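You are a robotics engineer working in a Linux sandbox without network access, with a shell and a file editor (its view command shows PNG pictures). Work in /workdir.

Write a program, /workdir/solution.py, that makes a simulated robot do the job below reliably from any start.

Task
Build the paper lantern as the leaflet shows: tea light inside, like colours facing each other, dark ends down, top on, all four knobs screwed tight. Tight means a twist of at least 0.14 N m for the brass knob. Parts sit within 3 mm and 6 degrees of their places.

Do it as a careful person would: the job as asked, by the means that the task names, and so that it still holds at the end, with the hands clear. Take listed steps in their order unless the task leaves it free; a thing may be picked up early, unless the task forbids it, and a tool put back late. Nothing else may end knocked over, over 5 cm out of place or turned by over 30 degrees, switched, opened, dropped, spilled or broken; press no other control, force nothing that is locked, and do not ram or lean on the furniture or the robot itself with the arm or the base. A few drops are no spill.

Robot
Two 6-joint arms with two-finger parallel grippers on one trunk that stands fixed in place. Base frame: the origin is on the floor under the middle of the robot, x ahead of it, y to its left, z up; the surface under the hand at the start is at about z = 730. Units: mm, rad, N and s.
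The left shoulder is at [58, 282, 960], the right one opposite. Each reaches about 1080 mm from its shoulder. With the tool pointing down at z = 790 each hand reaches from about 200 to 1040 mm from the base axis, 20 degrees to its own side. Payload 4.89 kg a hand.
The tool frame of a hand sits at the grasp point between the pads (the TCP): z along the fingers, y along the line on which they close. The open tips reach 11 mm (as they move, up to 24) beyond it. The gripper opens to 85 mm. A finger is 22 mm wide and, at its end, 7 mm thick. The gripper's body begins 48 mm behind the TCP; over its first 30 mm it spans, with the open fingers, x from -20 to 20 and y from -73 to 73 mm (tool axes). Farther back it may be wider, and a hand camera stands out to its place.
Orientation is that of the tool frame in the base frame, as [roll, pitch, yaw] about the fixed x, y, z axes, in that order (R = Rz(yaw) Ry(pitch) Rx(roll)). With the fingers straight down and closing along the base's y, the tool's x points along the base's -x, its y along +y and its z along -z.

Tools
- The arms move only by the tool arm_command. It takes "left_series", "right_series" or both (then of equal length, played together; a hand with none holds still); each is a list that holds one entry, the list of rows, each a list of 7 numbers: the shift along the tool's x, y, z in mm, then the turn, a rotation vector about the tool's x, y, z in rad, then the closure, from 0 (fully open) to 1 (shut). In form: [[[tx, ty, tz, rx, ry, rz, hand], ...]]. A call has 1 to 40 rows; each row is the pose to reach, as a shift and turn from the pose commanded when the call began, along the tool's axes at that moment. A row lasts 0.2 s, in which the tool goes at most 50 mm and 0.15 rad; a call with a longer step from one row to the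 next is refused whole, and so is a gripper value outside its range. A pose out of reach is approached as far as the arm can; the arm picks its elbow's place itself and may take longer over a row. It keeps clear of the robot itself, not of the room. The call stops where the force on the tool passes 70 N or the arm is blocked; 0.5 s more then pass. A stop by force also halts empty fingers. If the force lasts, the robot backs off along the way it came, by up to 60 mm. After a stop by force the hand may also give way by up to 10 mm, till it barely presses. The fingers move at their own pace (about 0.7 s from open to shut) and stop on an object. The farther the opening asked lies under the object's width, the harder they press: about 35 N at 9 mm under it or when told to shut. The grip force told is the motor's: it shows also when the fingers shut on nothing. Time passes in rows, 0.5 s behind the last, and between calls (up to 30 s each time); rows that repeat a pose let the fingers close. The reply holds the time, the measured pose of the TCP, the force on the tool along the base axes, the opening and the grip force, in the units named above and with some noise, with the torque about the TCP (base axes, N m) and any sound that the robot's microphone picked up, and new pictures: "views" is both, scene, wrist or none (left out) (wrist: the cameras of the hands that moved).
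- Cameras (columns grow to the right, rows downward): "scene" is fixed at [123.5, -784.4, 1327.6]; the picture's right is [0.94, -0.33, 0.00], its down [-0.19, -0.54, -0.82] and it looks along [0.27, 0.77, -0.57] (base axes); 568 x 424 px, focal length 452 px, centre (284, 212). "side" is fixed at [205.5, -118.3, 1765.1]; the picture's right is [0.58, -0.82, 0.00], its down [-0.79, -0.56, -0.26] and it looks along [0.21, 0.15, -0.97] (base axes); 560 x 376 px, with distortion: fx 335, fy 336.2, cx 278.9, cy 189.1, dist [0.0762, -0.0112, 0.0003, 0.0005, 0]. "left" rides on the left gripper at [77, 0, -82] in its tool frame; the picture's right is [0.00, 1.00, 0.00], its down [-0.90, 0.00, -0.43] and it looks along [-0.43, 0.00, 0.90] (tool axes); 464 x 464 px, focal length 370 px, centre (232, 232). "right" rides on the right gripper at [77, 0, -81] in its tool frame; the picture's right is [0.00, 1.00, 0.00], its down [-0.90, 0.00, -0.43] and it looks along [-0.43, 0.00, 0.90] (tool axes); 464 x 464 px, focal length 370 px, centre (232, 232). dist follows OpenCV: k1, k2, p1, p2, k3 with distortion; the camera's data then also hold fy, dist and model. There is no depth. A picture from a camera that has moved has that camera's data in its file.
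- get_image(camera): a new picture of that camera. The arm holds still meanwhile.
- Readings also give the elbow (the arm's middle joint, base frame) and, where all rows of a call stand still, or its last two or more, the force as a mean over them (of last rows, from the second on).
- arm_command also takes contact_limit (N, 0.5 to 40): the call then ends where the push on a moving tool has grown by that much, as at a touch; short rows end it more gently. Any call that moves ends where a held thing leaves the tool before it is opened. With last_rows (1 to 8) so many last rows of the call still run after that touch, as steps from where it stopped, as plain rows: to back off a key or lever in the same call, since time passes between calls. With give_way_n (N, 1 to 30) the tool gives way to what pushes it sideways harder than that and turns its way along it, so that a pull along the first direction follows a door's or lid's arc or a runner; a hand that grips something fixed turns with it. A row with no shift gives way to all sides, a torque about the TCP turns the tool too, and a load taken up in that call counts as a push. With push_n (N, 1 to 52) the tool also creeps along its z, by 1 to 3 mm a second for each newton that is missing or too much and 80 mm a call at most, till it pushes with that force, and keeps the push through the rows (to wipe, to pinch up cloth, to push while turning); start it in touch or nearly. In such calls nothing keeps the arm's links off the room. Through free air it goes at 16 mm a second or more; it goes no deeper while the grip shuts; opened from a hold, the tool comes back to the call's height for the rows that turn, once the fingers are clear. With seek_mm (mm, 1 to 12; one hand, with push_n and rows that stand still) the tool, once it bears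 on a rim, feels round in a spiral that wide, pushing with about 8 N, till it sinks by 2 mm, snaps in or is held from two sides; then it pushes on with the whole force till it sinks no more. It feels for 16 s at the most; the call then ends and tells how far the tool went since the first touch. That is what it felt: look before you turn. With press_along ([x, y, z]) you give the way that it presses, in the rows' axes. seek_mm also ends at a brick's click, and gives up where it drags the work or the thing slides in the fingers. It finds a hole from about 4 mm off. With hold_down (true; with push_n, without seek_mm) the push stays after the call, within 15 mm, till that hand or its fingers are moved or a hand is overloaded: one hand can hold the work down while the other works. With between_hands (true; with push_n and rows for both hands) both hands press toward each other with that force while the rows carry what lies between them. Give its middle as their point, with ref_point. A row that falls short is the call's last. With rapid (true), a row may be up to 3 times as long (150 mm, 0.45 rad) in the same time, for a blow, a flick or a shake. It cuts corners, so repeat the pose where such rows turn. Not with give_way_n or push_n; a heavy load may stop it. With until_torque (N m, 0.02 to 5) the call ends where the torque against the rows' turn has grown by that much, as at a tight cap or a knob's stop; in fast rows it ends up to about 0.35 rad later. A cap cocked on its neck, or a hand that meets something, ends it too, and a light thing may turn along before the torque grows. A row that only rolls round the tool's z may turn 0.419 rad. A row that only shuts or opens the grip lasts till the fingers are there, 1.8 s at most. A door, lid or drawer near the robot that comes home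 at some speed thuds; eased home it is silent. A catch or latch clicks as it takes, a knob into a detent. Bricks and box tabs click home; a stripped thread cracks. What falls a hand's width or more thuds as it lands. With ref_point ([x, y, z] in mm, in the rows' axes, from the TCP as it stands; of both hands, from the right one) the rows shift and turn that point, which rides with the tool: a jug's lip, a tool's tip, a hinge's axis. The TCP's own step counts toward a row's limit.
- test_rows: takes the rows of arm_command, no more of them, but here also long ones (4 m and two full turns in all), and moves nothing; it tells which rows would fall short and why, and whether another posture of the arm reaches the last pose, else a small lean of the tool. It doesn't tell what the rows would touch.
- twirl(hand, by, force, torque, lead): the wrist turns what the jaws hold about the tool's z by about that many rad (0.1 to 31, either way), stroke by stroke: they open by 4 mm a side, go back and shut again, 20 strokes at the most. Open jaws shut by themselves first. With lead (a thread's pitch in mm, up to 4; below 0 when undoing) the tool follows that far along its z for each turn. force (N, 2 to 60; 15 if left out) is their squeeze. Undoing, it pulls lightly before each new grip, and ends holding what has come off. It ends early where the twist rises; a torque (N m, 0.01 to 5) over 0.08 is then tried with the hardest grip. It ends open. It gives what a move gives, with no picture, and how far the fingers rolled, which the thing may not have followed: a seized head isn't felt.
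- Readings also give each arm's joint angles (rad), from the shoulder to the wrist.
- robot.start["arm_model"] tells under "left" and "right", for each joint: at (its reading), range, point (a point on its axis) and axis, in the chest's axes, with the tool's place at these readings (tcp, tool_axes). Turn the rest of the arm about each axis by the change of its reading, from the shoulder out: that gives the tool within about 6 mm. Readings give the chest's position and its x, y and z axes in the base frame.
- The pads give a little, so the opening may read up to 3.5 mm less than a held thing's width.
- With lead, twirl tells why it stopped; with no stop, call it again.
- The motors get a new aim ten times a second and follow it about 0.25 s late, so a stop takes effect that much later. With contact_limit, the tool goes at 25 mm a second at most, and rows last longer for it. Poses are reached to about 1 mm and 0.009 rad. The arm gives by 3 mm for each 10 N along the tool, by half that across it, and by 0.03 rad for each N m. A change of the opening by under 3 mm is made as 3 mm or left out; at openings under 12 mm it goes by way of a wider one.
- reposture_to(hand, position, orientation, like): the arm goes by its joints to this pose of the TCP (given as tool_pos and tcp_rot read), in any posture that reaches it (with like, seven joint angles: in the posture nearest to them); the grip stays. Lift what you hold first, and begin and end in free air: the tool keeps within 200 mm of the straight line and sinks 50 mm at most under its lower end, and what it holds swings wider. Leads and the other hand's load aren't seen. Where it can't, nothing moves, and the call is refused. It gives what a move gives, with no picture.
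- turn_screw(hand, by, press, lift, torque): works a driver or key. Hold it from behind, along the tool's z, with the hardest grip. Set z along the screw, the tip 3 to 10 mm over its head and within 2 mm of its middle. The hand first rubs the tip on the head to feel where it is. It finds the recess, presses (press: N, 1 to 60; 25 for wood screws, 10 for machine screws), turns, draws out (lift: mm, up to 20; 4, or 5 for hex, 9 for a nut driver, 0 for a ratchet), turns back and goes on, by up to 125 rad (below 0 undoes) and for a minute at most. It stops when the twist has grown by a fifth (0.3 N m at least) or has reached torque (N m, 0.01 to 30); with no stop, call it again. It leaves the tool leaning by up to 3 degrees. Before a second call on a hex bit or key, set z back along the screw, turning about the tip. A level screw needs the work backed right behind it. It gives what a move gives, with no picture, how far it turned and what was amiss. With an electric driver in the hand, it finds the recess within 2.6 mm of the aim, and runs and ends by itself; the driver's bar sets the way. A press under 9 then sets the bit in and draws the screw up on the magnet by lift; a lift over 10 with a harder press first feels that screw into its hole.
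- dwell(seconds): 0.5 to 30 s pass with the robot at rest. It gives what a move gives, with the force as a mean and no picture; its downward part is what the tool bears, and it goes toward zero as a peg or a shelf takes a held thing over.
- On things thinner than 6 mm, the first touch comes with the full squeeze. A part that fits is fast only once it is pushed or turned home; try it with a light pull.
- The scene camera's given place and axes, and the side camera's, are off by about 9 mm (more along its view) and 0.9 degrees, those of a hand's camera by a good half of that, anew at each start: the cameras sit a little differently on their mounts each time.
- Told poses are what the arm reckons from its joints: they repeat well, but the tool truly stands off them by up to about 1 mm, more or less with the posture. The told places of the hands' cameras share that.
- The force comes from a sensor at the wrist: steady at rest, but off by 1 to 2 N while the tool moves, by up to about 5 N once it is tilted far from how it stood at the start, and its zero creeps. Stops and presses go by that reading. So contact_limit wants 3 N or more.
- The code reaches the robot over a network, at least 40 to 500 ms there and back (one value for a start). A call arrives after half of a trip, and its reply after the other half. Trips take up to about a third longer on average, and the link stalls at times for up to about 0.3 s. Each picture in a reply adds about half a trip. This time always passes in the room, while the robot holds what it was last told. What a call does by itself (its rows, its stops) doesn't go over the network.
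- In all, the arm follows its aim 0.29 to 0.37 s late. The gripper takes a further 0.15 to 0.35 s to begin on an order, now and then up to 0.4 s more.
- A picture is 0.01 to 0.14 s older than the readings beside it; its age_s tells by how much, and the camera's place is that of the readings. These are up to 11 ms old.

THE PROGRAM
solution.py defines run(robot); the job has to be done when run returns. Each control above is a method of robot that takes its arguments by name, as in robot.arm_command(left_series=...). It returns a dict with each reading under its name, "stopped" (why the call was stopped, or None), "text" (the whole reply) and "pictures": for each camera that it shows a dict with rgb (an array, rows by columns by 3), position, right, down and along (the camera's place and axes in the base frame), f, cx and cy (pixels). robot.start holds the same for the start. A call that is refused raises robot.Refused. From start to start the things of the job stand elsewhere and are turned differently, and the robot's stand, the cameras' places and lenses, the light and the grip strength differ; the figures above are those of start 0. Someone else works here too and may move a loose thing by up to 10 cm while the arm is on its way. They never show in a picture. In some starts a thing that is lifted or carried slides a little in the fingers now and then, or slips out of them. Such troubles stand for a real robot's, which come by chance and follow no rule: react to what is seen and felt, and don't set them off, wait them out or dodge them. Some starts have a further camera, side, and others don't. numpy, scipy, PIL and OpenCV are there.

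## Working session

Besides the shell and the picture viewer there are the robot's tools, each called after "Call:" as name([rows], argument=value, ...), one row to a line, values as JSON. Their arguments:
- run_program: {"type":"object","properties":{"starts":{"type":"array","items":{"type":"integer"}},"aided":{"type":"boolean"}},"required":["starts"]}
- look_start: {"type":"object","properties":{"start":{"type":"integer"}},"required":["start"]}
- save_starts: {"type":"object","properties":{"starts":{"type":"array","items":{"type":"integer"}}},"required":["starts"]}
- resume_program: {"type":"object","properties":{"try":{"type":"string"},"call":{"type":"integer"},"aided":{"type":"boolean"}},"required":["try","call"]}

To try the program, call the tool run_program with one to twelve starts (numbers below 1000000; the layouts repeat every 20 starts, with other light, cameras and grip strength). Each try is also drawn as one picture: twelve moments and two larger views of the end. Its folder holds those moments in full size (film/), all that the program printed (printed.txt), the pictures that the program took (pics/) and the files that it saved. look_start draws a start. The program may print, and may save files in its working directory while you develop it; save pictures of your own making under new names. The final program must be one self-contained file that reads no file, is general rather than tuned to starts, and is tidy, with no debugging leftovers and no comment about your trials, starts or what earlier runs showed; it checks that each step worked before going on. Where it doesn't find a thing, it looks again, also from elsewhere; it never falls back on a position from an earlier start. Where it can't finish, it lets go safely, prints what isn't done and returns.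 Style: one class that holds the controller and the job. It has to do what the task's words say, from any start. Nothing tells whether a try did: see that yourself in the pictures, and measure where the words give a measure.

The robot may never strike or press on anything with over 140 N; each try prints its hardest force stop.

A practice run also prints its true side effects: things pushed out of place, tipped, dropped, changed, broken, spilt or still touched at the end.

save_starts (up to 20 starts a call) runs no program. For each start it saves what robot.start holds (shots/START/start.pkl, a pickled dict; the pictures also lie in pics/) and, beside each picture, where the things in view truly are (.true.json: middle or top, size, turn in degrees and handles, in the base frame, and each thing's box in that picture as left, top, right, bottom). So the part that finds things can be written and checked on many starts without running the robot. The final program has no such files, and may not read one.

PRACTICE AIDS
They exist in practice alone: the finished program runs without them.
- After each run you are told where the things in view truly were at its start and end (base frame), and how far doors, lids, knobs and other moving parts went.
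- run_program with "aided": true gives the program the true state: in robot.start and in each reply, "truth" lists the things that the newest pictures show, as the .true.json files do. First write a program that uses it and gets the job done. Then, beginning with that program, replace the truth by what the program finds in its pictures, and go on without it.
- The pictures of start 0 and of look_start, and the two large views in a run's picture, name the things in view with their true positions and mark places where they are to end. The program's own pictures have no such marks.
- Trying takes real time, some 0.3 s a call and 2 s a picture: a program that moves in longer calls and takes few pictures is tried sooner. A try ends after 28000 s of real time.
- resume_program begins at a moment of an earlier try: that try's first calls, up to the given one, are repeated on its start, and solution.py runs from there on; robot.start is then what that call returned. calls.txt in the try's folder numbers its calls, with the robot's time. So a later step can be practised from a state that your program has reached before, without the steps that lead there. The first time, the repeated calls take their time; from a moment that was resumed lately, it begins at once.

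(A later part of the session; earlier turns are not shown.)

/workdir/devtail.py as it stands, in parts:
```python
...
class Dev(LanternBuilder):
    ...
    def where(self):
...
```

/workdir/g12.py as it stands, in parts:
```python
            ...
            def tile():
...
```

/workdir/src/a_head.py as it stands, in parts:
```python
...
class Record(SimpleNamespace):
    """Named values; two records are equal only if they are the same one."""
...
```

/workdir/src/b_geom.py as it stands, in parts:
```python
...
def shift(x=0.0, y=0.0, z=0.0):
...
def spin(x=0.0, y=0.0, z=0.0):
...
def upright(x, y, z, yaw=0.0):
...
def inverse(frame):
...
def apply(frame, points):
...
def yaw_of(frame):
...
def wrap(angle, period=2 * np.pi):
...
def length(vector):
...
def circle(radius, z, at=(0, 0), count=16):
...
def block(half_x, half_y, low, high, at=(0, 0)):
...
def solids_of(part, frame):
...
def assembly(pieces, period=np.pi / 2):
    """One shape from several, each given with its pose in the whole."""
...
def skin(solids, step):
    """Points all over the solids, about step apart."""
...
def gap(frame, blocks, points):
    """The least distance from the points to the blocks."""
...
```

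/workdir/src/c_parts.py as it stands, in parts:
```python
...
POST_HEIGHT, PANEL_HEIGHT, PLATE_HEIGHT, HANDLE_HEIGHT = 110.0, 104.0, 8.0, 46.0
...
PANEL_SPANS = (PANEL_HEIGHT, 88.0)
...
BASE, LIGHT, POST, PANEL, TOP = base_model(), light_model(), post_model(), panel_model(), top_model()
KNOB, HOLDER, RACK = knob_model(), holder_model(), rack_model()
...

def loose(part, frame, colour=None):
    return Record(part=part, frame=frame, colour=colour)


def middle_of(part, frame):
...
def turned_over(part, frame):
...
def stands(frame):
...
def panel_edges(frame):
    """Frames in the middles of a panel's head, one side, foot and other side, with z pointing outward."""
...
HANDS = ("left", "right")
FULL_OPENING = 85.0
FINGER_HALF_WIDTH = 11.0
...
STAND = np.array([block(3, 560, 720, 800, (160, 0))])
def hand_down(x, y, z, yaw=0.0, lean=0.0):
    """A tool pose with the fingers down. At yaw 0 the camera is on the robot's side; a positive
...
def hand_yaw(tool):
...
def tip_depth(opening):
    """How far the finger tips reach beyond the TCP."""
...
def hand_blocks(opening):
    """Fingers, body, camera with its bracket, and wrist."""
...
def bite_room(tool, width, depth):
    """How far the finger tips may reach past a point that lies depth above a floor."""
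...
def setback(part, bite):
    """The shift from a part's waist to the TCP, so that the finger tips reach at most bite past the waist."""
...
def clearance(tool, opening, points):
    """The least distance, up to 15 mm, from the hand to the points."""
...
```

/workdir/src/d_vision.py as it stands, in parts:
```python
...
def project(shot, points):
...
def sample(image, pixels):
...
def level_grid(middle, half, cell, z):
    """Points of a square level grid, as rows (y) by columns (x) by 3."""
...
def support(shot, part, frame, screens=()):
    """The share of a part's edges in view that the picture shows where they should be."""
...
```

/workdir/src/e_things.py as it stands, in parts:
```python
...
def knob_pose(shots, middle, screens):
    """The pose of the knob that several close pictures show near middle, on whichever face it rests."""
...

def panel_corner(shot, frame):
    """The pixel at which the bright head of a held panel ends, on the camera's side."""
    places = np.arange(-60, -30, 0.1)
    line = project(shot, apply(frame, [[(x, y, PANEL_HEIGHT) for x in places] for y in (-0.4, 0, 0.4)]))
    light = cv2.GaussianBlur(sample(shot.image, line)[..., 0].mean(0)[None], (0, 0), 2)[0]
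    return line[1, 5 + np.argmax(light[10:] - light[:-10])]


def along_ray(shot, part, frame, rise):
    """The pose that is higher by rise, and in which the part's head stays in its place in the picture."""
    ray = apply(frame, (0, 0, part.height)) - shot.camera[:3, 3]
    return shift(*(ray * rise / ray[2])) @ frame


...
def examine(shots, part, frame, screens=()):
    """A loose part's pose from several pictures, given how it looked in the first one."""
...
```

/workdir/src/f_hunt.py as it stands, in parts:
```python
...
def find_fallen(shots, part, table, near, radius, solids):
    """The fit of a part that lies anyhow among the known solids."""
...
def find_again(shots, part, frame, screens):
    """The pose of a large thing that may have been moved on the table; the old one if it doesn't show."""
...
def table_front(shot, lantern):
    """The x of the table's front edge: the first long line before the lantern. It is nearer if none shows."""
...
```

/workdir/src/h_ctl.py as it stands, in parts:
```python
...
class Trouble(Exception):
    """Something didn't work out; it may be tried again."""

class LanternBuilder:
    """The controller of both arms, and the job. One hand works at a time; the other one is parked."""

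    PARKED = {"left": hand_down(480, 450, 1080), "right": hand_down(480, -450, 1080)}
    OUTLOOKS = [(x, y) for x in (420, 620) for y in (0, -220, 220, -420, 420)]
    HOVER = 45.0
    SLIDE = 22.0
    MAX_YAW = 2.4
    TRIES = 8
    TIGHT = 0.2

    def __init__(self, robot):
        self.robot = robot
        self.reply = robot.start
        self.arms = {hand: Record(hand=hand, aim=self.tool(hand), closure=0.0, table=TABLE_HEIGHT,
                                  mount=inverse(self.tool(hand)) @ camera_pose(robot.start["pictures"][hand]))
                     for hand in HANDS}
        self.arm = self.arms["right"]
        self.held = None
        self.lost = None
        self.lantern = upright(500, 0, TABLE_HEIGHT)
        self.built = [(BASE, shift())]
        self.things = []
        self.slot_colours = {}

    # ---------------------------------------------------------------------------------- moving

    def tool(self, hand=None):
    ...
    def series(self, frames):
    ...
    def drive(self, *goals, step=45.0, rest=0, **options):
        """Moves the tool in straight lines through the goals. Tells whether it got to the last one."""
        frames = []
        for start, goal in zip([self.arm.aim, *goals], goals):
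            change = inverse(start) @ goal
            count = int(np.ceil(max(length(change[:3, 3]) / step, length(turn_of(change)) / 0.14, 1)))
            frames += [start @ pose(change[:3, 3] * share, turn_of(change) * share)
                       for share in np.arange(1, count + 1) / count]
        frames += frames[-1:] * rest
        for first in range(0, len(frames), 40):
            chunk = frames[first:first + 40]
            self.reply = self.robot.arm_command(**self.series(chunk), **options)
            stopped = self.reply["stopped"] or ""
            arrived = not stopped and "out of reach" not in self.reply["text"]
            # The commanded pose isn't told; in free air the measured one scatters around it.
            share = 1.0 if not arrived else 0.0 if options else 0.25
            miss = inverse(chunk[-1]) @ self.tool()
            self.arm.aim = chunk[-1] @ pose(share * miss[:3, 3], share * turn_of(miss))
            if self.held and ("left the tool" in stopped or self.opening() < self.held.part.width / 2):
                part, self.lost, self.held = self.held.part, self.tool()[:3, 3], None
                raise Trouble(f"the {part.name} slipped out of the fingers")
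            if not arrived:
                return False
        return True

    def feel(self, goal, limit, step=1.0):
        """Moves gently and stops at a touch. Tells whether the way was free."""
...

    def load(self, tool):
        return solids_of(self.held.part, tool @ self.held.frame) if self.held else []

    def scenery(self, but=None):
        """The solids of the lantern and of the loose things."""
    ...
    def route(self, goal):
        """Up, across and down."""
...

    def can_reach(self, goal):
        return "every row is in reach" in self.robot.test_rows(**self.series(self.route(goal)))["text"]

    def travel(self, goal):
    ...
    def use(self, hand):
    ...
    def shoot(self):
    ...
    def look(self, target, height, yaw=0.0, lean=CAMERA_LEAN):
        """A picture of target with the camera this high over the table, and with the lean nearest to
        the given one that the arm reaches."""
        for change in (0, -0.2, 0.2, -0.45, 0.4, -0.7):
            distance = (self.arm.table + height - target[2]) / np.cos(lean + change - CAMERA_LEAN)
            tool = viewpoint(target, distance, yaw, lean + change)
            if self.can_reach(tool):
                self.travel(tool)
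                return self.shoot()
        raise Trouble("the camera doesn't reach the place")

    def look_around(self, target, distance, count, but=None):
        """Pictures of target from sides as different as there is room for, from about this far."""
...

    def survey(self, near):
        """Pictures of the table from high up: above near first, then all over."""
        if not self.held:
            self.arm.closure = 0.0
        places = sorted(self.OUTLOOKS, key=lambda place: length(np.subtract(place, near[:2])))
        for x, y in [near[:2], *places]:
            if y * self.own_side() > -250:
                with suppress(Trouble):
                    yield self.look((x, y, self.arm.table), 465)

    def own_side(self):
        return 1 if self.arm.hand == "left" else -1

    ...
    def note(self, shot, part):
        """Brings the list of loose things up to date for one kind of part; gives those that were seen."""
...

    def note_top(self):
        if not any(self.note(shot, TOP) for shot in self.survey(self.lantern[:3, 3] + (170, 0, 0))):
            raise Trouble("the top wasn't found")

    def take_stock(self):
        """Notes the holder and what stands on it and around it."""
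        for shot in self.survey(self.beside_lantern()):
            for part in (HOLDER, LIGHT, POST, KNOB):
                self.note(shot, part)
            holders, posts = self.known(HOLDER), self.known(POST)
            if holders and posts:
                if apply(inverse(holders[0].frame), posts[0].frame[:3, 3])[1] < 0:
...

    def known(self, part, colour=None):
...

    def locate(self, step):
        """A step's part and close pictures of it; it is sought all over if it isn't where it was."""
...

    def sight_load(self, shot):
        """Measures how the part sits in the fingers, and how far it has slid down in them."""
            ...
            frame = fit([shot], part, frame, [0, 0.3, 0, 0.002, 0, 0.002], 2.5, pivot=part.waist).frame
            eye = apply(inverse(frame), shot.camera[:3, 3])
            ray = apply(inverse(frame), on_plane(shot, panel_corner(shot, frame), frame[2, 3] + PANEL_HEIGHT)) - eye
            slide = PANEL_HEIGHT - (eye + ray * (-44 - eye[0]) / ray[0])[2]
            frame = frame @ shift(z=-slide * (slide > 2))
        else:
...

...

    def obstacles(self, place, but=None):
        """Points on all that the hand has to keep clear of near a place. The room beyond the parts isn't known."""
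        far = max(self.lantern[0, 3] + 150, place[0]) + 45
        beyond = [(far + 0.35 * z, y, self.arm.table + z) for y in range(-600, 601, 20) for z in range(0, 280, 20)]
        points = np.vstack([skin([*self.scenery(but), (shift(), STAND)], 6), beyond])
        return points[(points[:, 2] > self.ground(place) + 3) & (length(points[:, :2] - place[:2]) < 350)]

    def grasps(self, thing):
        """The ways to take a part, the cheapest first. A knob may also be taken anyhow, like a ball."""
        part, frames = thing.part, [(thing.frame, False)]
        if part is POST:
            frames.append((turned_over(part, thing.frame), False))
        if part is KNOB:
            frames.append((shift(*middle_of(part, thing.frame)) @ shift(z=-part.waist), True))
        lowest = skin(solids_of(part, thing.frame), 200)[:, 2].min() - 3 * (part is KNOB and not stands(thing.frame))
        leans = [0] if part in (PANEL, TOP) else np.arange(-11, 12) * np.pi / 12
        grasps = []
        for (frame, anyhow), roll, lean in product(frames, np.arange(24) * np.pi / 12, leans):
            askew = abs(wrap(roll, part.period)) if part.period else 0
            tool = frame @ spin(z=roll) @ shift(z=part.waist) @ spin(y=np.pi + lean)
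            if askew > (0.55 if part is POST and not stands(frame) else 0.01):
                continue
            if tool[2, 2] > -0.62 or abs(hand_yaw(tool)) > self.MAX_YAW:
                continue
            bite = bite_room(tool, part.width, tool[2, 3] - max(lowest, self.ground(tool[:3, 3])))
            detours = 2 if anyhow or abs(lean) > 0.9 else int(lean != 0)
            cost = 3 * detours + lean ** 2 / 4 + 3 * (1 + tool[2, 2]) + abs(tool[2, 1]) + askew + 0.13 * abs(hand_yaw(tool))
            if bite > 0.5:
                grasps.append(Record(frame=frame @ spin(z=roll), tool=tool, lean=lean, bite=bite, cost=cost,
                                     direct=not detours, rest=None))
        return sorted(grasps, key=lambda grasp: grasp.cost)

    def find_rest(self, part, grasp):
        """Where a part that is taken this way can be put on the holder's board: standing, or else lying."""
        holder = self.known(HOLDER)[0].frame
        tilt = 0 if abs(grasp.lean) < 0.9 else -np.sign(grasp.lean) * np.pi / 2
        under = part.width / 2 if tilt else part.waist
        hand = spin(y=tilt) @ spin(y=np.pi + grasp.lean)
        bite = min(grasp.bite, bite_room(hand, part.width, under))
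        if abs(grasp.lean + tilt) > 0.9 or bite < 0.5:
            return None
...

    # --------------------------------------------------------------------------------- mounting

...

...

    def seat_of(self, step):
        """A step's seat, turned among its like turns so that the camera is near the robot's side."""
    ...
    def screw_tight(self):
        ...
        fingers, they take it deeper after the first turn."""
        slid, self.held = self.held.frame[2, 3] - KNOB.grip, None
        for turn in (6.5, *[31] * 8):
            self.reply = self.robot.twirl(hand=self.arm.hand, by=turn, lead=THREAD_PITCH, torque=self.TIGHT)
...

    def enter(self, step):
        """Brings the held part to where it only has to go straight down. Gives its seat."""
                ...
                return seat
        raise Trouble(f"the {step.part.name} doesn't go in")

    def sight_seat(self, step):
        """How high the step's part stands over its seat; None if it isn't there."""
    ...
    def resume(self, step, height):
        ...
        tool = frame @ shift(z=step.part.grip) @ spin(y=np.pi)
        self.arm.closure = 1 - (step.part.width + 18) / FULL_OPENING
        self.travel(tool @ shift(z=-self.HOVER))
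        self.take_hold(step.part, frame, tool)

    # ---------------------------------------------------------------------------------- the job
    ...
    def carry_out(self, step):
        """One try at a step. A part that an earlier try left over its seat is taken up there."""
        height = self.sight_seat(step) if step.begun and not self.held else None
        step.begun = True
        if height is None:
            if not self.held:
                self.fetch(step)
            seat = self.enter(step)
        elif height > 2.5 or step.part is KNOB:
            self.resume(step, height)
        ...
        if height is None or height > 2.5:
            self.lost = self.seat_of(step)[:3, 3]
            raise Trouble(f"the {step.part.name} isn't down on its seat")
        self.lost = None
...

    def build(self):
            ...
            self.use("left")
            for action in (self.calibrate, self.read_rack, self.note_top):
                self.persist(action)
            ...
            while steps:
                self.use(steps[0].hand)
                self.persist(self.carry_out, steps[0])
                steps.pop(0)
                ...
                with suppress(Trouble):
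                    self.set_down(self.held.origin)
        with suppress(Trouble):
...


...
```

```bash
cd /workdir && rm -rf old5 && cp -r src old5 && cat > src/g_plan.py <<'EOF'


# -------------------------------------------------------------------------- ways to take a part

SPARE = 18.0
PINCH_OPENING, TIPPING_OPENING, WALL_GAP = PANEL.width + SPARE, 40.0, 6.0


def within_wrist(tool):
    return tool[2, 2] < -0.6 and abs(hand_yaw(tool)) < 2.4


def strain(tool):
    """The cost of a tool pose for being far from straight down with the camera on the robot's side."""
    return 3 * (1 + tool[2, 2]) + abs(tool[2, 1]) + 0.13 * abs(hand_yaw(tool))


def rest_pose(part, held):
    """The tool's pose over the place on which a part stands, or else lies, that has this pose in the tool's frame."""
    if part is PANEL:
        frames = [shift(z=PANEL_SPANS[k % 2]) @ inverse(panel_edges(shift())[k]) for k in (0, 1, 3, 2)]
    else:
        frames = [shift(), *(shift(z=part.width / 2) @ spin(y=tilt) @ shift(z=-part.waist) for tilt in (1.57, -1.57))]
    return next((tool for tool in frames @ inverse(held) if tool[2, 2] < -0.65), None)


def next_grip(rest, held):
    """For a panel that stands on an edge: the grip on the middle of its head, or else on a corner nearer to it."""
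    panel = rest @ held
    if stands(panel):
        return panel @ shift(z=PANEL.grip) @ spin(y=np.pi)
    side = 1 if panel[0, 2] > -0.5 else -1
    width, height = PANEL_SPANS[::1 if abs(panel[2, 2]) < 0.5 else -1]
    return shift(side * width / 2, 0, height) @ spin(y=side * np.pi / 4) @ shift(z=-14) @ spin(y=np.pi)


def grasps(part, frame, ground):
    """Ways to take a part across its waist. A knob may also be taken anyhow, like a ball, to move it."""
    variants = [(frame, 0, False)]
    if part is POST:
        variants.append((turned_over(part, frame), 0, False))
    if part is KNOB:
        variants += [(shift(*middle_of(part, frame)) @ shift(z=-part.waist), aside, True) for aside in (0, -4, 4)]
    floor = max(ground, skin(solids_of(part, frame), 200)[:, 2].min() - 3 * (part is KNOB and not stands(frame)))
    rolls = np.arange(24) * np.pi / 12
    skews = np.abs(wrap(rolls, part.period)) if part.period else np.zeros(24)
    usable = skews < (0.55 if part is POST and not stands(frame) else 0.01)
    leans = [0] if part in (PANEL, TOP) else np.arange(-9, 10) * np.pi / 12
    for (place, aside, anyhow), (roll, skew), lean in product(variants, zip(rolls[usable], skews[usable]), leans):
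        held = spin(y=np.pi - lean) @ shift(-aside, 0, -part.waist)
        tool, rest = place @ spin(z=roll) @ inverse(held), rest_pose(part, held)
        if within_wrist(tool):
            room = min(bite_room(tool, part.width, tool[2, 3] - floor), bite_room(rest, part.width, rest[2, 3]))
            detours = 2 if anyhow or abs(lean) > 0.9 else int(lean != 0)
            cost = strain(tool) + 3 * detours + lean ** 2 / 4 + skew + abs(aside) / 8
            for bite in [room] * int(room > 0.5) + [2.0] * int(room > 4 and part in (POST, KNOB)):
                yield Record(frame=place @ spin(z=roll), tool=tool @ setback(part, bite), direct=not detours,
                             cost=cost + 1.5 * (bite < room))


def pinches(frame, ground):
    """Ways to pinch an edge of a fallen panel. Where the hand can't get in line with the panel, one finger
    goes under the edge, and the panel turns with the fingers as they close."""
    corners = np.vstack([list(product(*bounds.T)) for bounds in hand_blocks(PINCH_OPENING)])
    for (k, edge), along, tilt, lean, turn, depth in product(
            enumerate(panel_edges(frame)), (0, -28, 28), (0, -0.3, 0.3, -0.6, 0.6), (0, -0.4, 0.4), (0, np.pi), (24, 12)):
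        hinge = edge @ shift(along) @ spin(x=tilt)
        tips = hinge @ shift(0, -7 * tilt, 0) @ spin(y=lean) @ shift(z=-depth) @ spin(z=turn) @ spin(y=np.pi)
        tool = tips @ shift(z=-tip_depth(PINCH_OPENING))
        if within_wrist(tool) and depth * abs(tilt) < 8 and apply(tool, corners)[:, 2].min() > ground:
            cost = strain(tool) + 2 * abs(tilt) + abs(lean) + abs(along) / 80 - depth / 24 + 0.3 * min(k, 4 - k)
            yield Record(frame=hinge @ shift(-along) @ inverse(edge) @ frame, tool=tool, direct=False, cost=cost)


def presses(part, frame, opening):
    """Tool poses in which both finger tips touch a part from above, the best first."""
    points, found = skin(solids_of(part, frame), 4), []
    spots = product((0, -22, 22) if part is PANEL else [0], (0, -26, 26) if part in (PANEL, POST) else [0])
    for (x, z), yaw, lean in product(spots, np.arange(-9, 10) * np.pi / 12, (0, -0.45, 0.45)):
        heel = hand_down(*apply(frame, (x, 0, part.height / 2 + z)), yaw, lean)
        tips = apply(heel, [(0, side * (opening / 2 + 3.5), 0) for side in (-1, 1)])
        rises = [points[length(points[:, :2] - tip[:2]) < 5, 2].max(initial=-np.inf) - tip[2] for tip in tips]
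        if min(rises) > -np.inf:
            tool = shift(z=max(rises)) @ heel @ shift(FINGER_HALF_WIDTH * np.sign(lean), 0, -tip_depth(opening))
            found.append(Record(tool=tool, cost=strain(tool) + np.ptp(rises) / 10 + np.hypot(x, z) / 40 + abs(lean)))
    return [press.tool for press in sorted(found, key=lambda press: press.cost)]


def tipping(span, side):
    """Tool poses that tip up a flat panel and bring the fingers round its edge, and the panel's move. They are
    given in a frame at the foot of a wall that the panel touches, with x pointing away from the wall.

    The narrow side of one finger lifts the edge by friction, pushing a little all the while. The other
    finger, now lower, takes the edge over, raises it, and turns its pad to it."""
    half, tip = TIPPING_OPENING / 2, tip_depth(TIPPING_OPENING)
    first, second = (-FINGER_HALF_WIDTH, side * (half + 4.5), -tip), (-FINGER_HALF_WIDTH, -side * half, 14 - tip)

    def hand(angle, push, y, yaw, roll, contact):
        place = shift(span * np.cos(angle) - push, side * y, span * np.sin(angle))
        return place @ spin(z=-side * yaw) @ spin(x=-side * roll) @ spin(y=np.pi) @ shift(*contact)

    heights = np.arange(0, 0.34 * span, 2.0)
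    angles, pushes = np.arcsin(heights / span), PUSH0 + np.interp(heights, (0, 12, 36), (0, FEED1 * 12, FEED1 * 12 + FEED2 * 24))
    poses = [hand(angle, push, -half, YAW0 if z < 12 else 0.07, np.clip((z - ROLL0) / 60, 0, 0.33), first)
             for angle, push, z in zip(angles, pushes, heights)]
    poses += [hand(angle, pushes[-1] + 0.5, half + 2, -0.07, 0.33 + 0.25 * (angle - angles[-1]), second)
              for angle in np.linspace(angles[-1], 0.8, 9)]
    poses += [hand(0.8 + 0.15 * share, pushes[-1] + 0.5, (half + 2) * (1 - share), share * np.pi / 2,
                   min(0.45 + 0.6 * share, 0.6), second) for share in np.linspace(0.1, 1, 10)]
    move = shift(-pushes[-1]) @ spin(y=0.45 - np.pi / 2)
    edge = move @ shift(span) @ spin(y=np.pi / 2) @ spin(z=-side * np.pi / 2)
    poses += [edge @ shift(0, -side * y, z) @ spin(y=np.pi) for y, z in ((half - 1, 6), (half - 1, -10), (0, -10))]
    return np.array(poses), move


PUSH0, FEED1, FEED2, YAW0, ROLL0 = 2.5, 0.4, 0.2, 0.07, 0.0


def slide_ways(frame, solids, front, back):
    """The ways in which a panel can be slid over the table from its pose, avoiding the solids as far as it can.
    Gives a function that tells the cost of the way to a level pose (x toward head or foot) and the way's moves."""
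    cell, turns, middle = 5.0, 12, middle_of(PANEL, frame)
    level = frame[:3, 2] if abs(frame[2, 2]) < abs(frame[2, 0]) else np.cross(frame[:3, 0], (0, 0, 1))
    start = upright(*middle[:2], 0, np.arctan2(level[1], level[0]))
    grid = level_grid(middle, 420, cell, 0)
    blocked = np.float32((grid[..., 0] < front - 18) | (grid[..., 0] > back))
    for place, bounds in [(place, bounds) for place, blocks in solids for bounds in blocks]:
        corners = apply(place, list(product(*bounds.T)))
        hull = cv2.convexHull(np.int32((corners[:, :2] - grid[0, 0, :2]) / cell * 16))
        tall = np.ptp(corners[:, 2]) > 60
        blocked = np.maximum(blocked, cv2.fillConvexPoly(0 * blocked, hull, 8 if tall else 1, shift=4))
    costs = []
    for k in range(turns):
        local = apply(spin(z=-yaw_of(start) - k * np.pi / turns), level_grid((0, 0), 90, cell, 0))[..., :2]
        beyond = np.max(np.abs(local) - np.divide(PANEL_SPANS, 2), axis=-1)
        costs.append(1 + cv2.filter2D(blocked, -1, np.float32(np.exp(-np.maximum(beyond + 4, 0) / 3))).clip(0))
    costs, nodes = np.array(costs), np.arange(turns * blocked.size).reshape(turns, *blocked.shape)
    costs[:, [0, -1]] = costs[:, :, [0, -1]] = 1e6
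    steps = [(0, 0, 1), (0, 1, 0), (0, 1, 1), (0, 1, -1), (1, 0, 0)]
    weights = [(costs + np.roll(costs, step, (0, 1, 2))) * cell / 2 * length(np.multiply(step, (3, 1, 1)))
               for step in steps]
    ends = np.tile(nodes.ravel(), len(steps)), np.ravel([np.roll(nodes, step, (0, 1, 2)) for step in steps])
    origin = nodes[0, len(grid) // 2, len(grid) // 2]
    totals, before = dijkstra(sparse.csr_matrix((np.ravel(weights), ends)), False, origin, True)

    def way_to(goal):
        column, row = np.round((goal[:2, 3] - grid[0, 0, :2]) / cell).astype(int).clip(0, len(grid) - 1)
        chain = [nodes[round((yaw_of(goal) - yaw_of(start)) * turns / np.pi) % turns, row, column]]
        while chain[-1] != origin:
            chain.append(before[chain[-1]])
        ks, rows, columns = np.unravel_index(chain[::-1], nodes.shape)
        yaws = np.unwrap([*(yaw_of(start) + ks * np.pi / turns), yaw_of(goal)], period=np.pi)
        places = [*grid[rows, columns, :2], goal[:2, 3]]
        return totals[chain[0]], np.array([upright(*at, 0, yaw) for at, yaw in zip(places, yaws)]) @ inverse(start)

    return way_to


def wall_sites(frame, walls, way_to):
    """Places where a panel can lie flat before a side of one of the walls, with the ways there."""
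    for wall, k, span in product(walls, range(4), PANEL_SPANS):
        half = wall.part.solids[0][1][0, 1, :2]
        side = wall.frame @ spin(z=k * np.pi / 2) @ shift(half[k % 2])
        reach = half[1 - k % 2] - 35
        for along in np.clip([apply(inverse(side), middle_of(PANEL, frame))[1], 0, -30, 30], -reach, reach):
            foot = side @ shift(0, along)
            cost, moves = way_to(foot @ upright(WALL_GAP + span / 2, 0, 0, np.pi / 2 * (span != PANEL_HEIGHT)))
            yield Record(wall=(wall.part.name, k), foot=foot, span=span, moves=moves, cost=cost + 2 * abs(along))


def ways_out(part, frame, points):
    """Short straight slides that take a part away from the points, the best first."""
    ways = [np.array([shift(*(distance * way)) for distance in range(0, 46, 5)]) for way in circle(1, 0)[:, :3]]
    return sorted(ways, key=lambda moves: -sum(gap(move @ frame, part.solids[0][1], points) for move in moves[::3]))
EOF
python3 - <<'EOF'
import re
p='/workdir/src/h_ctl.py'; s=open(p).read()
def rep(a,b,n=1):
    global s
    assert s.count(a)==n,(a,s.count(a))
    s=s.replace(a,b)
def between(a,b,new):
    global s
    i=s.index(a); j=s.index(b,i); s=s[:i]+new+s[j:]
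rep('''class LanternBuilder:''','''class OutOfReach(Trouble):
    """This hand can't do it; the other one may."""


class LanternBuilder:''')
rep('''    MAX_YAW = 2.4
    TRIES = 8
''','''    TRIES = 10
''')
rep('''        self.built = [(BASE, shift())]
        self.things = []
        self.slot_colours = {}
''','''        self.built = [(BASE, shift())]
        self.things = []
        self.slot_colours = {}
        self.front, self.back = 0.0, np.inf
        self.wall_uses = Counter()
''')
rep('''                part, self.lost, self.held = self.held.part, self.tool()[:3, 3], None
                raise Trouble(f"the {part.name} slipped out of the fingers")
''','''                raise Trouble(f"the {self.let_go().name} slipped out of the fingers")
''')
rep('''    def load(self, tool):''','''    def let_go(self):
        """Notes that the held part has left the hand, and where. Gives the part."""
        part, self.lost = self.held.part, middle_of(self.held.part, self.tool() @ self.held.frame)
        self.held = None
        return part

    def load(self, tool):''')
rep('''    def can_reach(self, goal):
        return "every row is in reach" in self.robot.test_rows(**self.series(self.route(goal)))["text"]
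''','''    def can_reach(self, goal, *onward):
        return "every row is in reach" in self.robot.test_rows(**self.series([*self.route(goal), *onward]))["text"]
''')
rep('raise Trouble("the camera doesn\'t reach the place")','raise OutOfReach("the camera doesn\'t reach the place")',2)
between('    def survey(self, near):','    def own_side(self):','''    def outlooks(self, near):
        """Places all over this hand's part of the table, beginning with near."""
        places = sorted(self.OUTLOOKS, key=lambda place: length(np.subtract(place, near[:2])))
        return [np.array((x, y, self.arm.table)) for x, y in [near[:2], *places] if y * self.own_side() > -250]

    def survey(self, near):
        """Pictures of the table from high up."""
        if not self.held:
            self.arm.closure = 0.0
        for place in self.outlooks(near):
            with suppress(Trouble):
                yield self.look(place, 465)

''')
between('    def note_top(self):','    def take_stock(self):','''    def note_bounds(self):
        """Notes the top, which is the farthest part, and the table's front edge."""
        if not any(self.note(shot, TOP) for shot in self.survey(self.lantern[:3, 3] + (170, 0, 0))):
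            raise Trouble("the top wasn't found")
        self.back = max(self.known(TOP)[0].frame[0, 3], self.lantern[0, 3]) + 90
        self.front = table_front(self.look(self.lantern[:3, 3] - (150, 0, 0), 400, 0, 0.1), self.lantern)

''')
rep('self.note_top)','self.note_bounds)')
between('    def locate(self, step):','    def sight_load(self, shot):','''    def refresh(self, shots):
        """Follows the large things, with what stands on them, to where the pictures show them."""
        self.lantern = find_again(shots, assembly(self.built), self.lantern, ())
        for thing in [thing for thing in self.things if thing.part in (RACK, HOLDER, TOP)]:
            frame = thing.frame
            change = find_again(shots, thing.part, frame, self.scenery(thing)) @ inverse(frame)
            for other in self.things:
                if other is thing or gap(frame, thing.part.solids[0][1], [other.frame[:3, 3]]) < 3:
                    other.frame = change @ other.frame

    def hunt(self, step, place):
        """Seeks a step's part around a place, however it lies. Gives it with the pictures, or None."""
        table = self.arm.table
        self.things = [thing for thing in self.things if not thing.fallen]
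        shots = self.look_around(np.array((*place[:2], table + 20)), 380, 4)
        self.refresh(shots)
        room = [block(500, 900, 0, 400, (self.back + 500, 0)), block(500, 900, -5, 1, (self.front - 500, 0))]
        seen = find_fallen(shots, step.part, table, place, 200, [*self.scenery(), (shift(z=table), np.array(room))])
        if seen.support < 0.55:
            return None
        self.things.append(loose(step.part, seen.frame, step.colour, fallen=True))
        self.lost = middle_of(step.part, seen.frame)
        return self.things[-1], shots

    def look_up(self, step):
        """Seeks a step's part where one was noted, and then all over. Gives it with a picture, or None."""
        survey = self.survey(self.arm.aim[:3, 3])
        for _ in range(20):
            things = self.known(step.part, step.colour)
            if not things:
                shot = next(survey, None)
                if shot is None:
                    break
                self.note(shot, step.part)
                continue
            head = apply(things[0].frame, (0, 0, step.part.height))
            self.things.remove(things[0])
            with suppress(OutOfReach):
                shot = self.look(head, max(head[2] - self.arm.table + 255, 325))
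                for thing in self.note(shot, step.part):
                    if thing.colour == step.colour and length(thing.frame[:2, 3] - head[:2]) < 25:
                        return thing, [shot]
        return None

    def locate(self, step):
        found = self.lost is not None and self.hunt(step, self.lost)
        if not found:
            self.lost = None
            found = self.look_up(step)
        for place in self.outlooks(self.lantern[:3, 3]):
            with suppress(OutOfReach):
                found = found or self.hunt(step, place)
        if not found:
            raise OutOfReach(f"no {step.part.name} was found")
        return found

''')
between('    def obstacles(self, place, but=None):','    # --------------------------------------------------------------------------------- mounting','''    def obstacles(self, place, but=None):
        """Points on all that the hand has to keep clear of near a place. The room beyond the parts isn't known."""
        far = max(self.back - 75, place[0] + 45)
        beyond = [(far + 0.35 * z, y, self.arm.table + z) for y in range(-600, 601, 20) for z in range(0, 280, 20)]
        points = np.vstack([skin([*self.scenery(but), (shift(), STAND)], 6), beyond])
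        return points[(points[:, 2] > self.ground(place) + 3) & (length(points[:, :2] - place[:2]) < 350)]

    def plan_grasp(self, thing):
        """The best way to take a part for which the hand has room and reach; None if there is none."""
        part, middle = thing.part, middle_of(thing.part, thing.frame)
        points, ground = self.obstacles(middle, thing), self.ground(middle)
        ways = pinches(thing.frame, ground) if part is PANEL and thing.fallen else grasps(part, thing.frame, ground)

        def roomy():
            for grasp in sorted(ways, key=lambda grasp: grasp.cost):
                grasp.room = min(clearance(grasp.tool @ shift(z=-z), part.width + SPARE, points)
                                 for z in (0, self.HOVER))
                if grasp.room > 0.5:
                    yield grasp

        best = sorted(islice(roomy(), 30), key=lambda grasp: grasp.cost - grasp.room / 12)
        return next((grasp for grasp in best if self.can_reach(grasp.tool @ shift(z=-self.HOVER), grasp.tool)), None)

    def close_in(self, thing, shots):
        """Measures a part, hovers over it and measures it again. Gives the way to take it, if there is one."""
        part, screens = thing.part, self.scenery(thing)
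        if part is KNOB:
            shots = self.look_around(middle_of(part, thing.frame), 150, 3, thing)
            thing.frame = knob_pose(shots, middle_of(part, thing.frame), screens)
        grasp = self.plan_grasp(thing)
        if grasp:
            self.arm.closure = 1 - (part.width + SPARE) / FULL_OPENING
            self.travel(grasp.tool @ shift(z=-self.HOVER))
            shot = self.shoot()
            seen = examine([*shots, shot], part, thing.frame, screens)
            if seen.support < 0.4 or support(shot, part, seen.frame, screens) < 0.3:
                self.things.remove(thing)
                raise Trouble(f"the {part.name} is no longer where it was")
            change, thing.frame = seen.frame @ inverse(thing.frame), seen.frame
            grasp.tool, grasp.frame = change @ grasp.tool, change @ grasp.frame
        return grasp

    def close_on(self, part, frame, direct):
        """Closes the fingers on a part, which they centre and square up. Direct: it can be mounted as it is held."""
        self.grip(0)
        if not -min(3.5, part.width / 2) < self.opening() - part.width < 3.5:
            raise Trouble(f"the fingers didn't close on the {part.name}")
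        frame = inverse(self.tool()) @ frame
        x, _, z = apply(frame, (0, 0, part.waist))
        slant = np.arctan2(frame[0, 2], frame[2, 2])
        self.held = Record(part=part, frame=shift(x, 0, z) @ spin(y=slant) @ shift(z=-part.waist), direct=direct)

    def take_hold(self, part, grasp):
        """Comes in along the fingers and closes them."""
        self.drive(grasp.tool @ shift(z=-self.HOVER + 5), step=15)
        self.feel(grasp.tool @ shift(z=2), 5, step=4)
        if length((self.tool() - grasp.tool)[:3, 3]) > 5:
            raise Trouble(f"the fingers met something on the way to the {part.name}")
        self.drive(self.arm.aim @ shift(z=-2))
        self.close_on(part, grasp.frame, grasp.direct)

    def draw_out(self):
        goal = self.arm.aim @ shift(z=-36)
        if not any(self.feel(goal, limit, step=5) for limit in (8, 15)):
            raise Trouble(f"the {self.release().name} is stuck")

    def release(self):
        """Opens and withdraws the fingers. Gives the part."""
        part = self.let_go()
        self.grip(self.opening() + 12)
        self.drive(self.arm.aim @ shift(z=-self.HOVER), step=10, rest=2)
        return part

    def free_places(self):
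        """Places on the table, the best first: with room around them, and near the hand."""
        grid = level_grid(self.lantern[:3, 3], 330, 30, self.arm.table).reshape(-1, 3)
        taken = length(grid[:, None, :2] - skin(self.scenery(), 12)[:, :2]).min(axis=1)
        room = np.min([taken, grid[:, 0] - self.front, self.back - grid[:, 0]], axis=0)
        return grid[np.argsort(0.1 * length(grid - self.arm.aim[:3, 3]) - np.minimum(room, 90))]

    def set_down(self, *later):
        """Lowers the held part onto a free place, where the hand also has room for later poses. Gives the place."""
        part, rest = self.held.part, rest_pose(self.held.part, self.held.frame)
        for spot in self.free_places()[:20]:
            points = self.obstacles(spot)
            places = [upright(*spot, yaw) for yaw in np.arange(12) * np.pi / 6]
            for place in sorted(places, key=lambda place: strain(place @ rest)):
                tools = [place @ tool for tool in (shift(z=self.SLIDE) @ rest, rest, *later)]
                if (gap(tools[1] @ self.held.frame, part.solids[0][1], points) > 10
                        and all(within_wrist(tool) and clearance(tool, part.width + SPARE, points) > 10 for tool in tools)
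                        and self.can_reach(*tools)):
                    self.travel(tools[0])
                    self.feel(shift(z=-12) @ tools[1], 3)
                    return place
        raise Trouble(f"there is no room to put the {part.name} down")

    def shift_grip(self):
        """Stands the held panel on an edge and moves the parted fingers along it, toward the middle of its head."""
        rest = rest_pose(PANEL, self.held.frame)
        panel, grip = rest @ self.held.frame, next_grip(rest, self.held.frame)
        place = self.set_down(grip)
        self.let_go()
        self.grip(13)
        self.drive(place @ grip, step=4, rest=2)
        self.close_on(PANEL, place @ panel, stands(panel))
        if self.held.direct:
            shot = self.shoot()
            self.held.frame = self.held.frame @ shift(panel_offsets(shot, shot.tool @ self.held.frame)[0])
        self.draw_out()

    def slide(self, thing, moves):
        """Presses the finger tips on a part and drags it by these moves, as far as the hand has room.
        Tells whether it could."""
        opening, middle = 50.0 * (thing.part is PANEL), middle_of(thing.part, thing.frame)
        points, paths = self.obstacles(middle, thing), []
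        for press in presses(thing.part, thing.frame, opening):
            path = takewhile(lambda tool: within_wrist(tool) and clearance(tool, opening, points) > 2, moves @ press)
            paths.append(list(path))
            if sum(len(path) == len(moves) for path in paths) == 6:
                break
        for path in sorted(paths, key=len, reverse=True)[:10]:
            if len(path) >= min(len(moves), 4) and self.can_reach(shift(z=self.SLIDE) @ path[0], *path):
                self.arm.closure = 1 - opening / FULL_OPENING
                self.travel(shift(z=self.SLIDE) @ path[0])
                self.feel(shift(z=-10) @ path[0], 3, step=1.5)
                self.lost = apply(moves[len(path) - 1], middle)
                down = list(-self.arm.aim[2, :3])
                self.drive(*moves[:len(path)] @ self.arm.aim, step=7, rest=1, push_n=10, press_along=down)
                self.arm.aim = self.tool()
                self.drive(shift(z=self.SLIDE) @ self.arm.aim, step=6)
                return True
        return False

    def plan_tipping(self, site, points):
        """The tool poses that tip up a panel at a site and the panel's move, if the hand has room and reach."""
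        for side, turn in product((-1, 1), (0, np.pi)):
            tools, move = tipping(site.span, side)
            tools = site.foot @ np.array([shift(WALL_GAP + 14) @ tools[0], *tools]) @ spin(z=turn)
            if (all(map(within_wrist, tools)) and all(clearance(t, TIPPING_OPENING, points) > 4 for t in tools[::2])
                    and self.can_reach(shift(z=12) @ tools[0], *tools[::2])):
                return tools, site.foot @ move @ shift(-WALL_GAP) @ inverse(site.foot) @ site.moves[-1]
        return None

    def raise_panel(self, thing):
        """Tips up a flat panel against a wall and takes it, or slides it toward one. Tells whether it could."""
        walls = [*self.known(RACK), *self.known(HOLDER), loose(BASE, self.lantern)]
        way_to = slide_ways(thing.frame, self.scenery(thing), self.front, self.back)
        sites = [site for site in wall_sites(thing.frame, walls, way_to) if self.wall_uses[site.wall] < 3]
        corners = skin(solids_of(PANEL, thing.frame), 200)
        flat = corners[:, 2].max() < self.arm.table + 7
        for site in sorted(sites, key=lambda site: site.cost + 100 * self.wall_uses[site.wall])[:30]:
            plan = self.plan_tipping(site, self.obstacles(site.foot[:3, 3], thing))
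            if plan and flat and length(apply(site.moves[-1], corners) - corners).max() < 10:
                self.wall_uses[site.wall] += 1
                self.tip_up(thing, *plan)
                return True
            if plan and self.slide(thing, site.moves[:28 if flat else 12]):
                return True
        return False

    def tip_up(self, thing, tools, move):
        """Feels the table behind a flat panel, then goes through the poses and takes the raised edge."""
        self.arm.closure = 1 - TIPPING_OPENING / FULL_OPENING
        self.travel(shift(z=12) @ tools[0])
        self.things.remove(thing)
        self.feel(shift(z=-4) @ tools[0], 3)
        rise = shift(z=self.tool()[2, 3] - tools[0][2, 3])
        self.drive(rise @ tools[1], step=2, rest=1)
        self.drive(*rise @ tools[2:], step=4.5, rest=2)
        self.close_on(PANEL, move @ thing.frame, False)
        self.draw_out()

    def take(self, step):
        """Takes a step's part in any way, or slides it to where it can be taken."""
        thing, shots = self.locate(step)
        grasp, middle = self.close_in(thing, shots), middle_of(thing.part, thing.frame)
        self.lost, thing.fallen = middle, True
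        if grasp:
            self.things.remove(thing)
            self.take_hold(thing.part, grasp)
            self.draw_out()
            return
        if thing.part is PANEL:
            moved = self.raise_panel(thing)
        else:
            ways = ways_out(thing.part, thing.frame, self.obstacles(middle, thing))
            moved = any(self.slide(thing, moves) for moves in ways[:5] if apply(moves[-1], middle)[0] > self.front + 30)
        if not moved:
            raise OutOfReach(f"there is no way to take the {thing.part.name}")

    def fetch(self, step):
        """Gets a step's part into the hand along its axis, by way of the table where need be."""
        for _ in range(14):
            if not self.held:
                self.take(step)
            elif self.held.direct:
                return
            elif step.part is PANEL:
                self.shift_grip()
            else:
                self.set_down()
                self.release()
        raise Trouble(f"the {step.part.name} couldn't be stood up")

''')
between('''            eye = apply(inverse(frame), shot.camera[:3, 3])
            ray =''','''            frame = frame @ shift(z=-slide * (slide > 2))''','''            slide = panel_offsets(shot, frame)[1]
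''')
rep('''        slid, self.held = self.held.frame[2, 3] - KNOB.grip, None
''','''        slid = self.held.frame[2, 3] - KNOB.grip
''')
rep('''        raise Trouble(f"the {step.part.name} doesn't go in")''','''        self.held.direct = False
        raise Trouble(f"the {step.part.name} doesn't go in")''')
rep('''        self.arm.closure = 1 - (step.part.width + 18) / FULL_OPENING
        self.travel(tool @ shift(z=-self.HOVER))
        self.take_hold(step.part, frame, tool)
''','''        self.arm.closure = 1 - (step.part.width + SPARE) / FULL_OPENING
        self.travel(tool @ shift(z=-self.HOVER))
        self.take_hold(step.part, Record(frame=frame, tool=tool, direct=True))
''')
rep('''        height = self.sight_seat(step) if step.begun and not self.held else None
        step.begun = True
        if height is None:
            if not self.held:
                self.fetch(step)
            seat = self.enter(step)
''','''        self.use(step.hand)
        height = self.sight_seat(step) if step.begun and not self.held else None
        if height is None:
            try:
                self.fetch(step)
            except OutOfReach:
                step.hand = HANDS[1 - HANDS.index(step.hand)]
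                raise
            step.begun = True
            seat = self.enter(step)
''')
rep('''            self.lost = self.seat_of(step)[:3, 3]
            raise Trouble(f"the {step.part.name} isn't down on its seat")''','''            raise Trouble(f"the {step.part.name} isn't down on its seat")''')
rep('''                self.use(steps[0].hand)
''','')
rep('''                    self.set_down(self.held.origin)''','''                    self.set_down()
                    self.release()''')
open(p,'w').write(s)

p='/workdir/src/c_parts.py'; s=open(p).read()
rep('''def loose(part, frame, colour=None):
    return Record(part=part, frame=frame, colour=colour)''','''def loose(part, frame, colour=None, fallen=False):
    return Record(part=part, frame=frame, colour=colour, fallen=fallen)''')
open(p,'w').write(s)

p='/workdir/src/e_things.py'; s=open(p).read()
between('def panel_corner(shot, frame):','def along_ray(','''def panel_offsets(shot, frame):
    """How far an upright held panel is off along its head, or else downward, by where its bright head ends."""
    places = np.arange(-60, -30, 0.1)
    line = project(shot, apply(frame, [[(x, y, PANEL_HEIGHT) for x in places] for y in (-0.4, 0, 0.4)]))
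    light = cv2.GaussianBlur(sample(shot.image, line)[..., 0].mean(0)[None], (0, 0), 2)[0]
    end = places[5 + np.argmax(light[10:] - light[:-10])]
    eye = apply(inverse(frame), shot.camera[:3, 3])
    return end + 44, (end + 44) * (PANEL_HEIGHT - eye[2]) / (end - eye[0])


''')
open(p,'w').write(s)
EOF
grep -n "def screw_tight" -A 16 src/h_ctl.py
```

```text
688:    def screw_tight(self):
689-        """Turns a knob until the twist rises, and once more to see that it stays. If it has slid in the
690-        fingers, they take it deeper after the first turn."""
691-        slid = self.held.frame[2, 3] - KNOB.grip
692-        for turn in (6.5, *[31] * 8):
693-            self.reply = self.robot.twirl(hand=self.arm.hand, by=turn, lead=THREAD_PITCH, torque=self.TIGHT)
694-            self.arm.aim = self.tool()
695-            if "rose to the torque" in (self.reply["stopped"] or "") and abs(self.reply["fingers rolled"]) < 1:
696-                return self.release()
697-            if slid > 1.5:
698-                self.feel(self.arm.aim @ shift(z=slid), 4)
699-                slid = 0
700-        raise Trouble("the knob doesn't come tight")
701-
702-    def enter(self, step):
703-        """Brings the held part to where it only has to go straight down. Gives its seat."""
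704-        for radius in (0, 1.2, 2.2):
```

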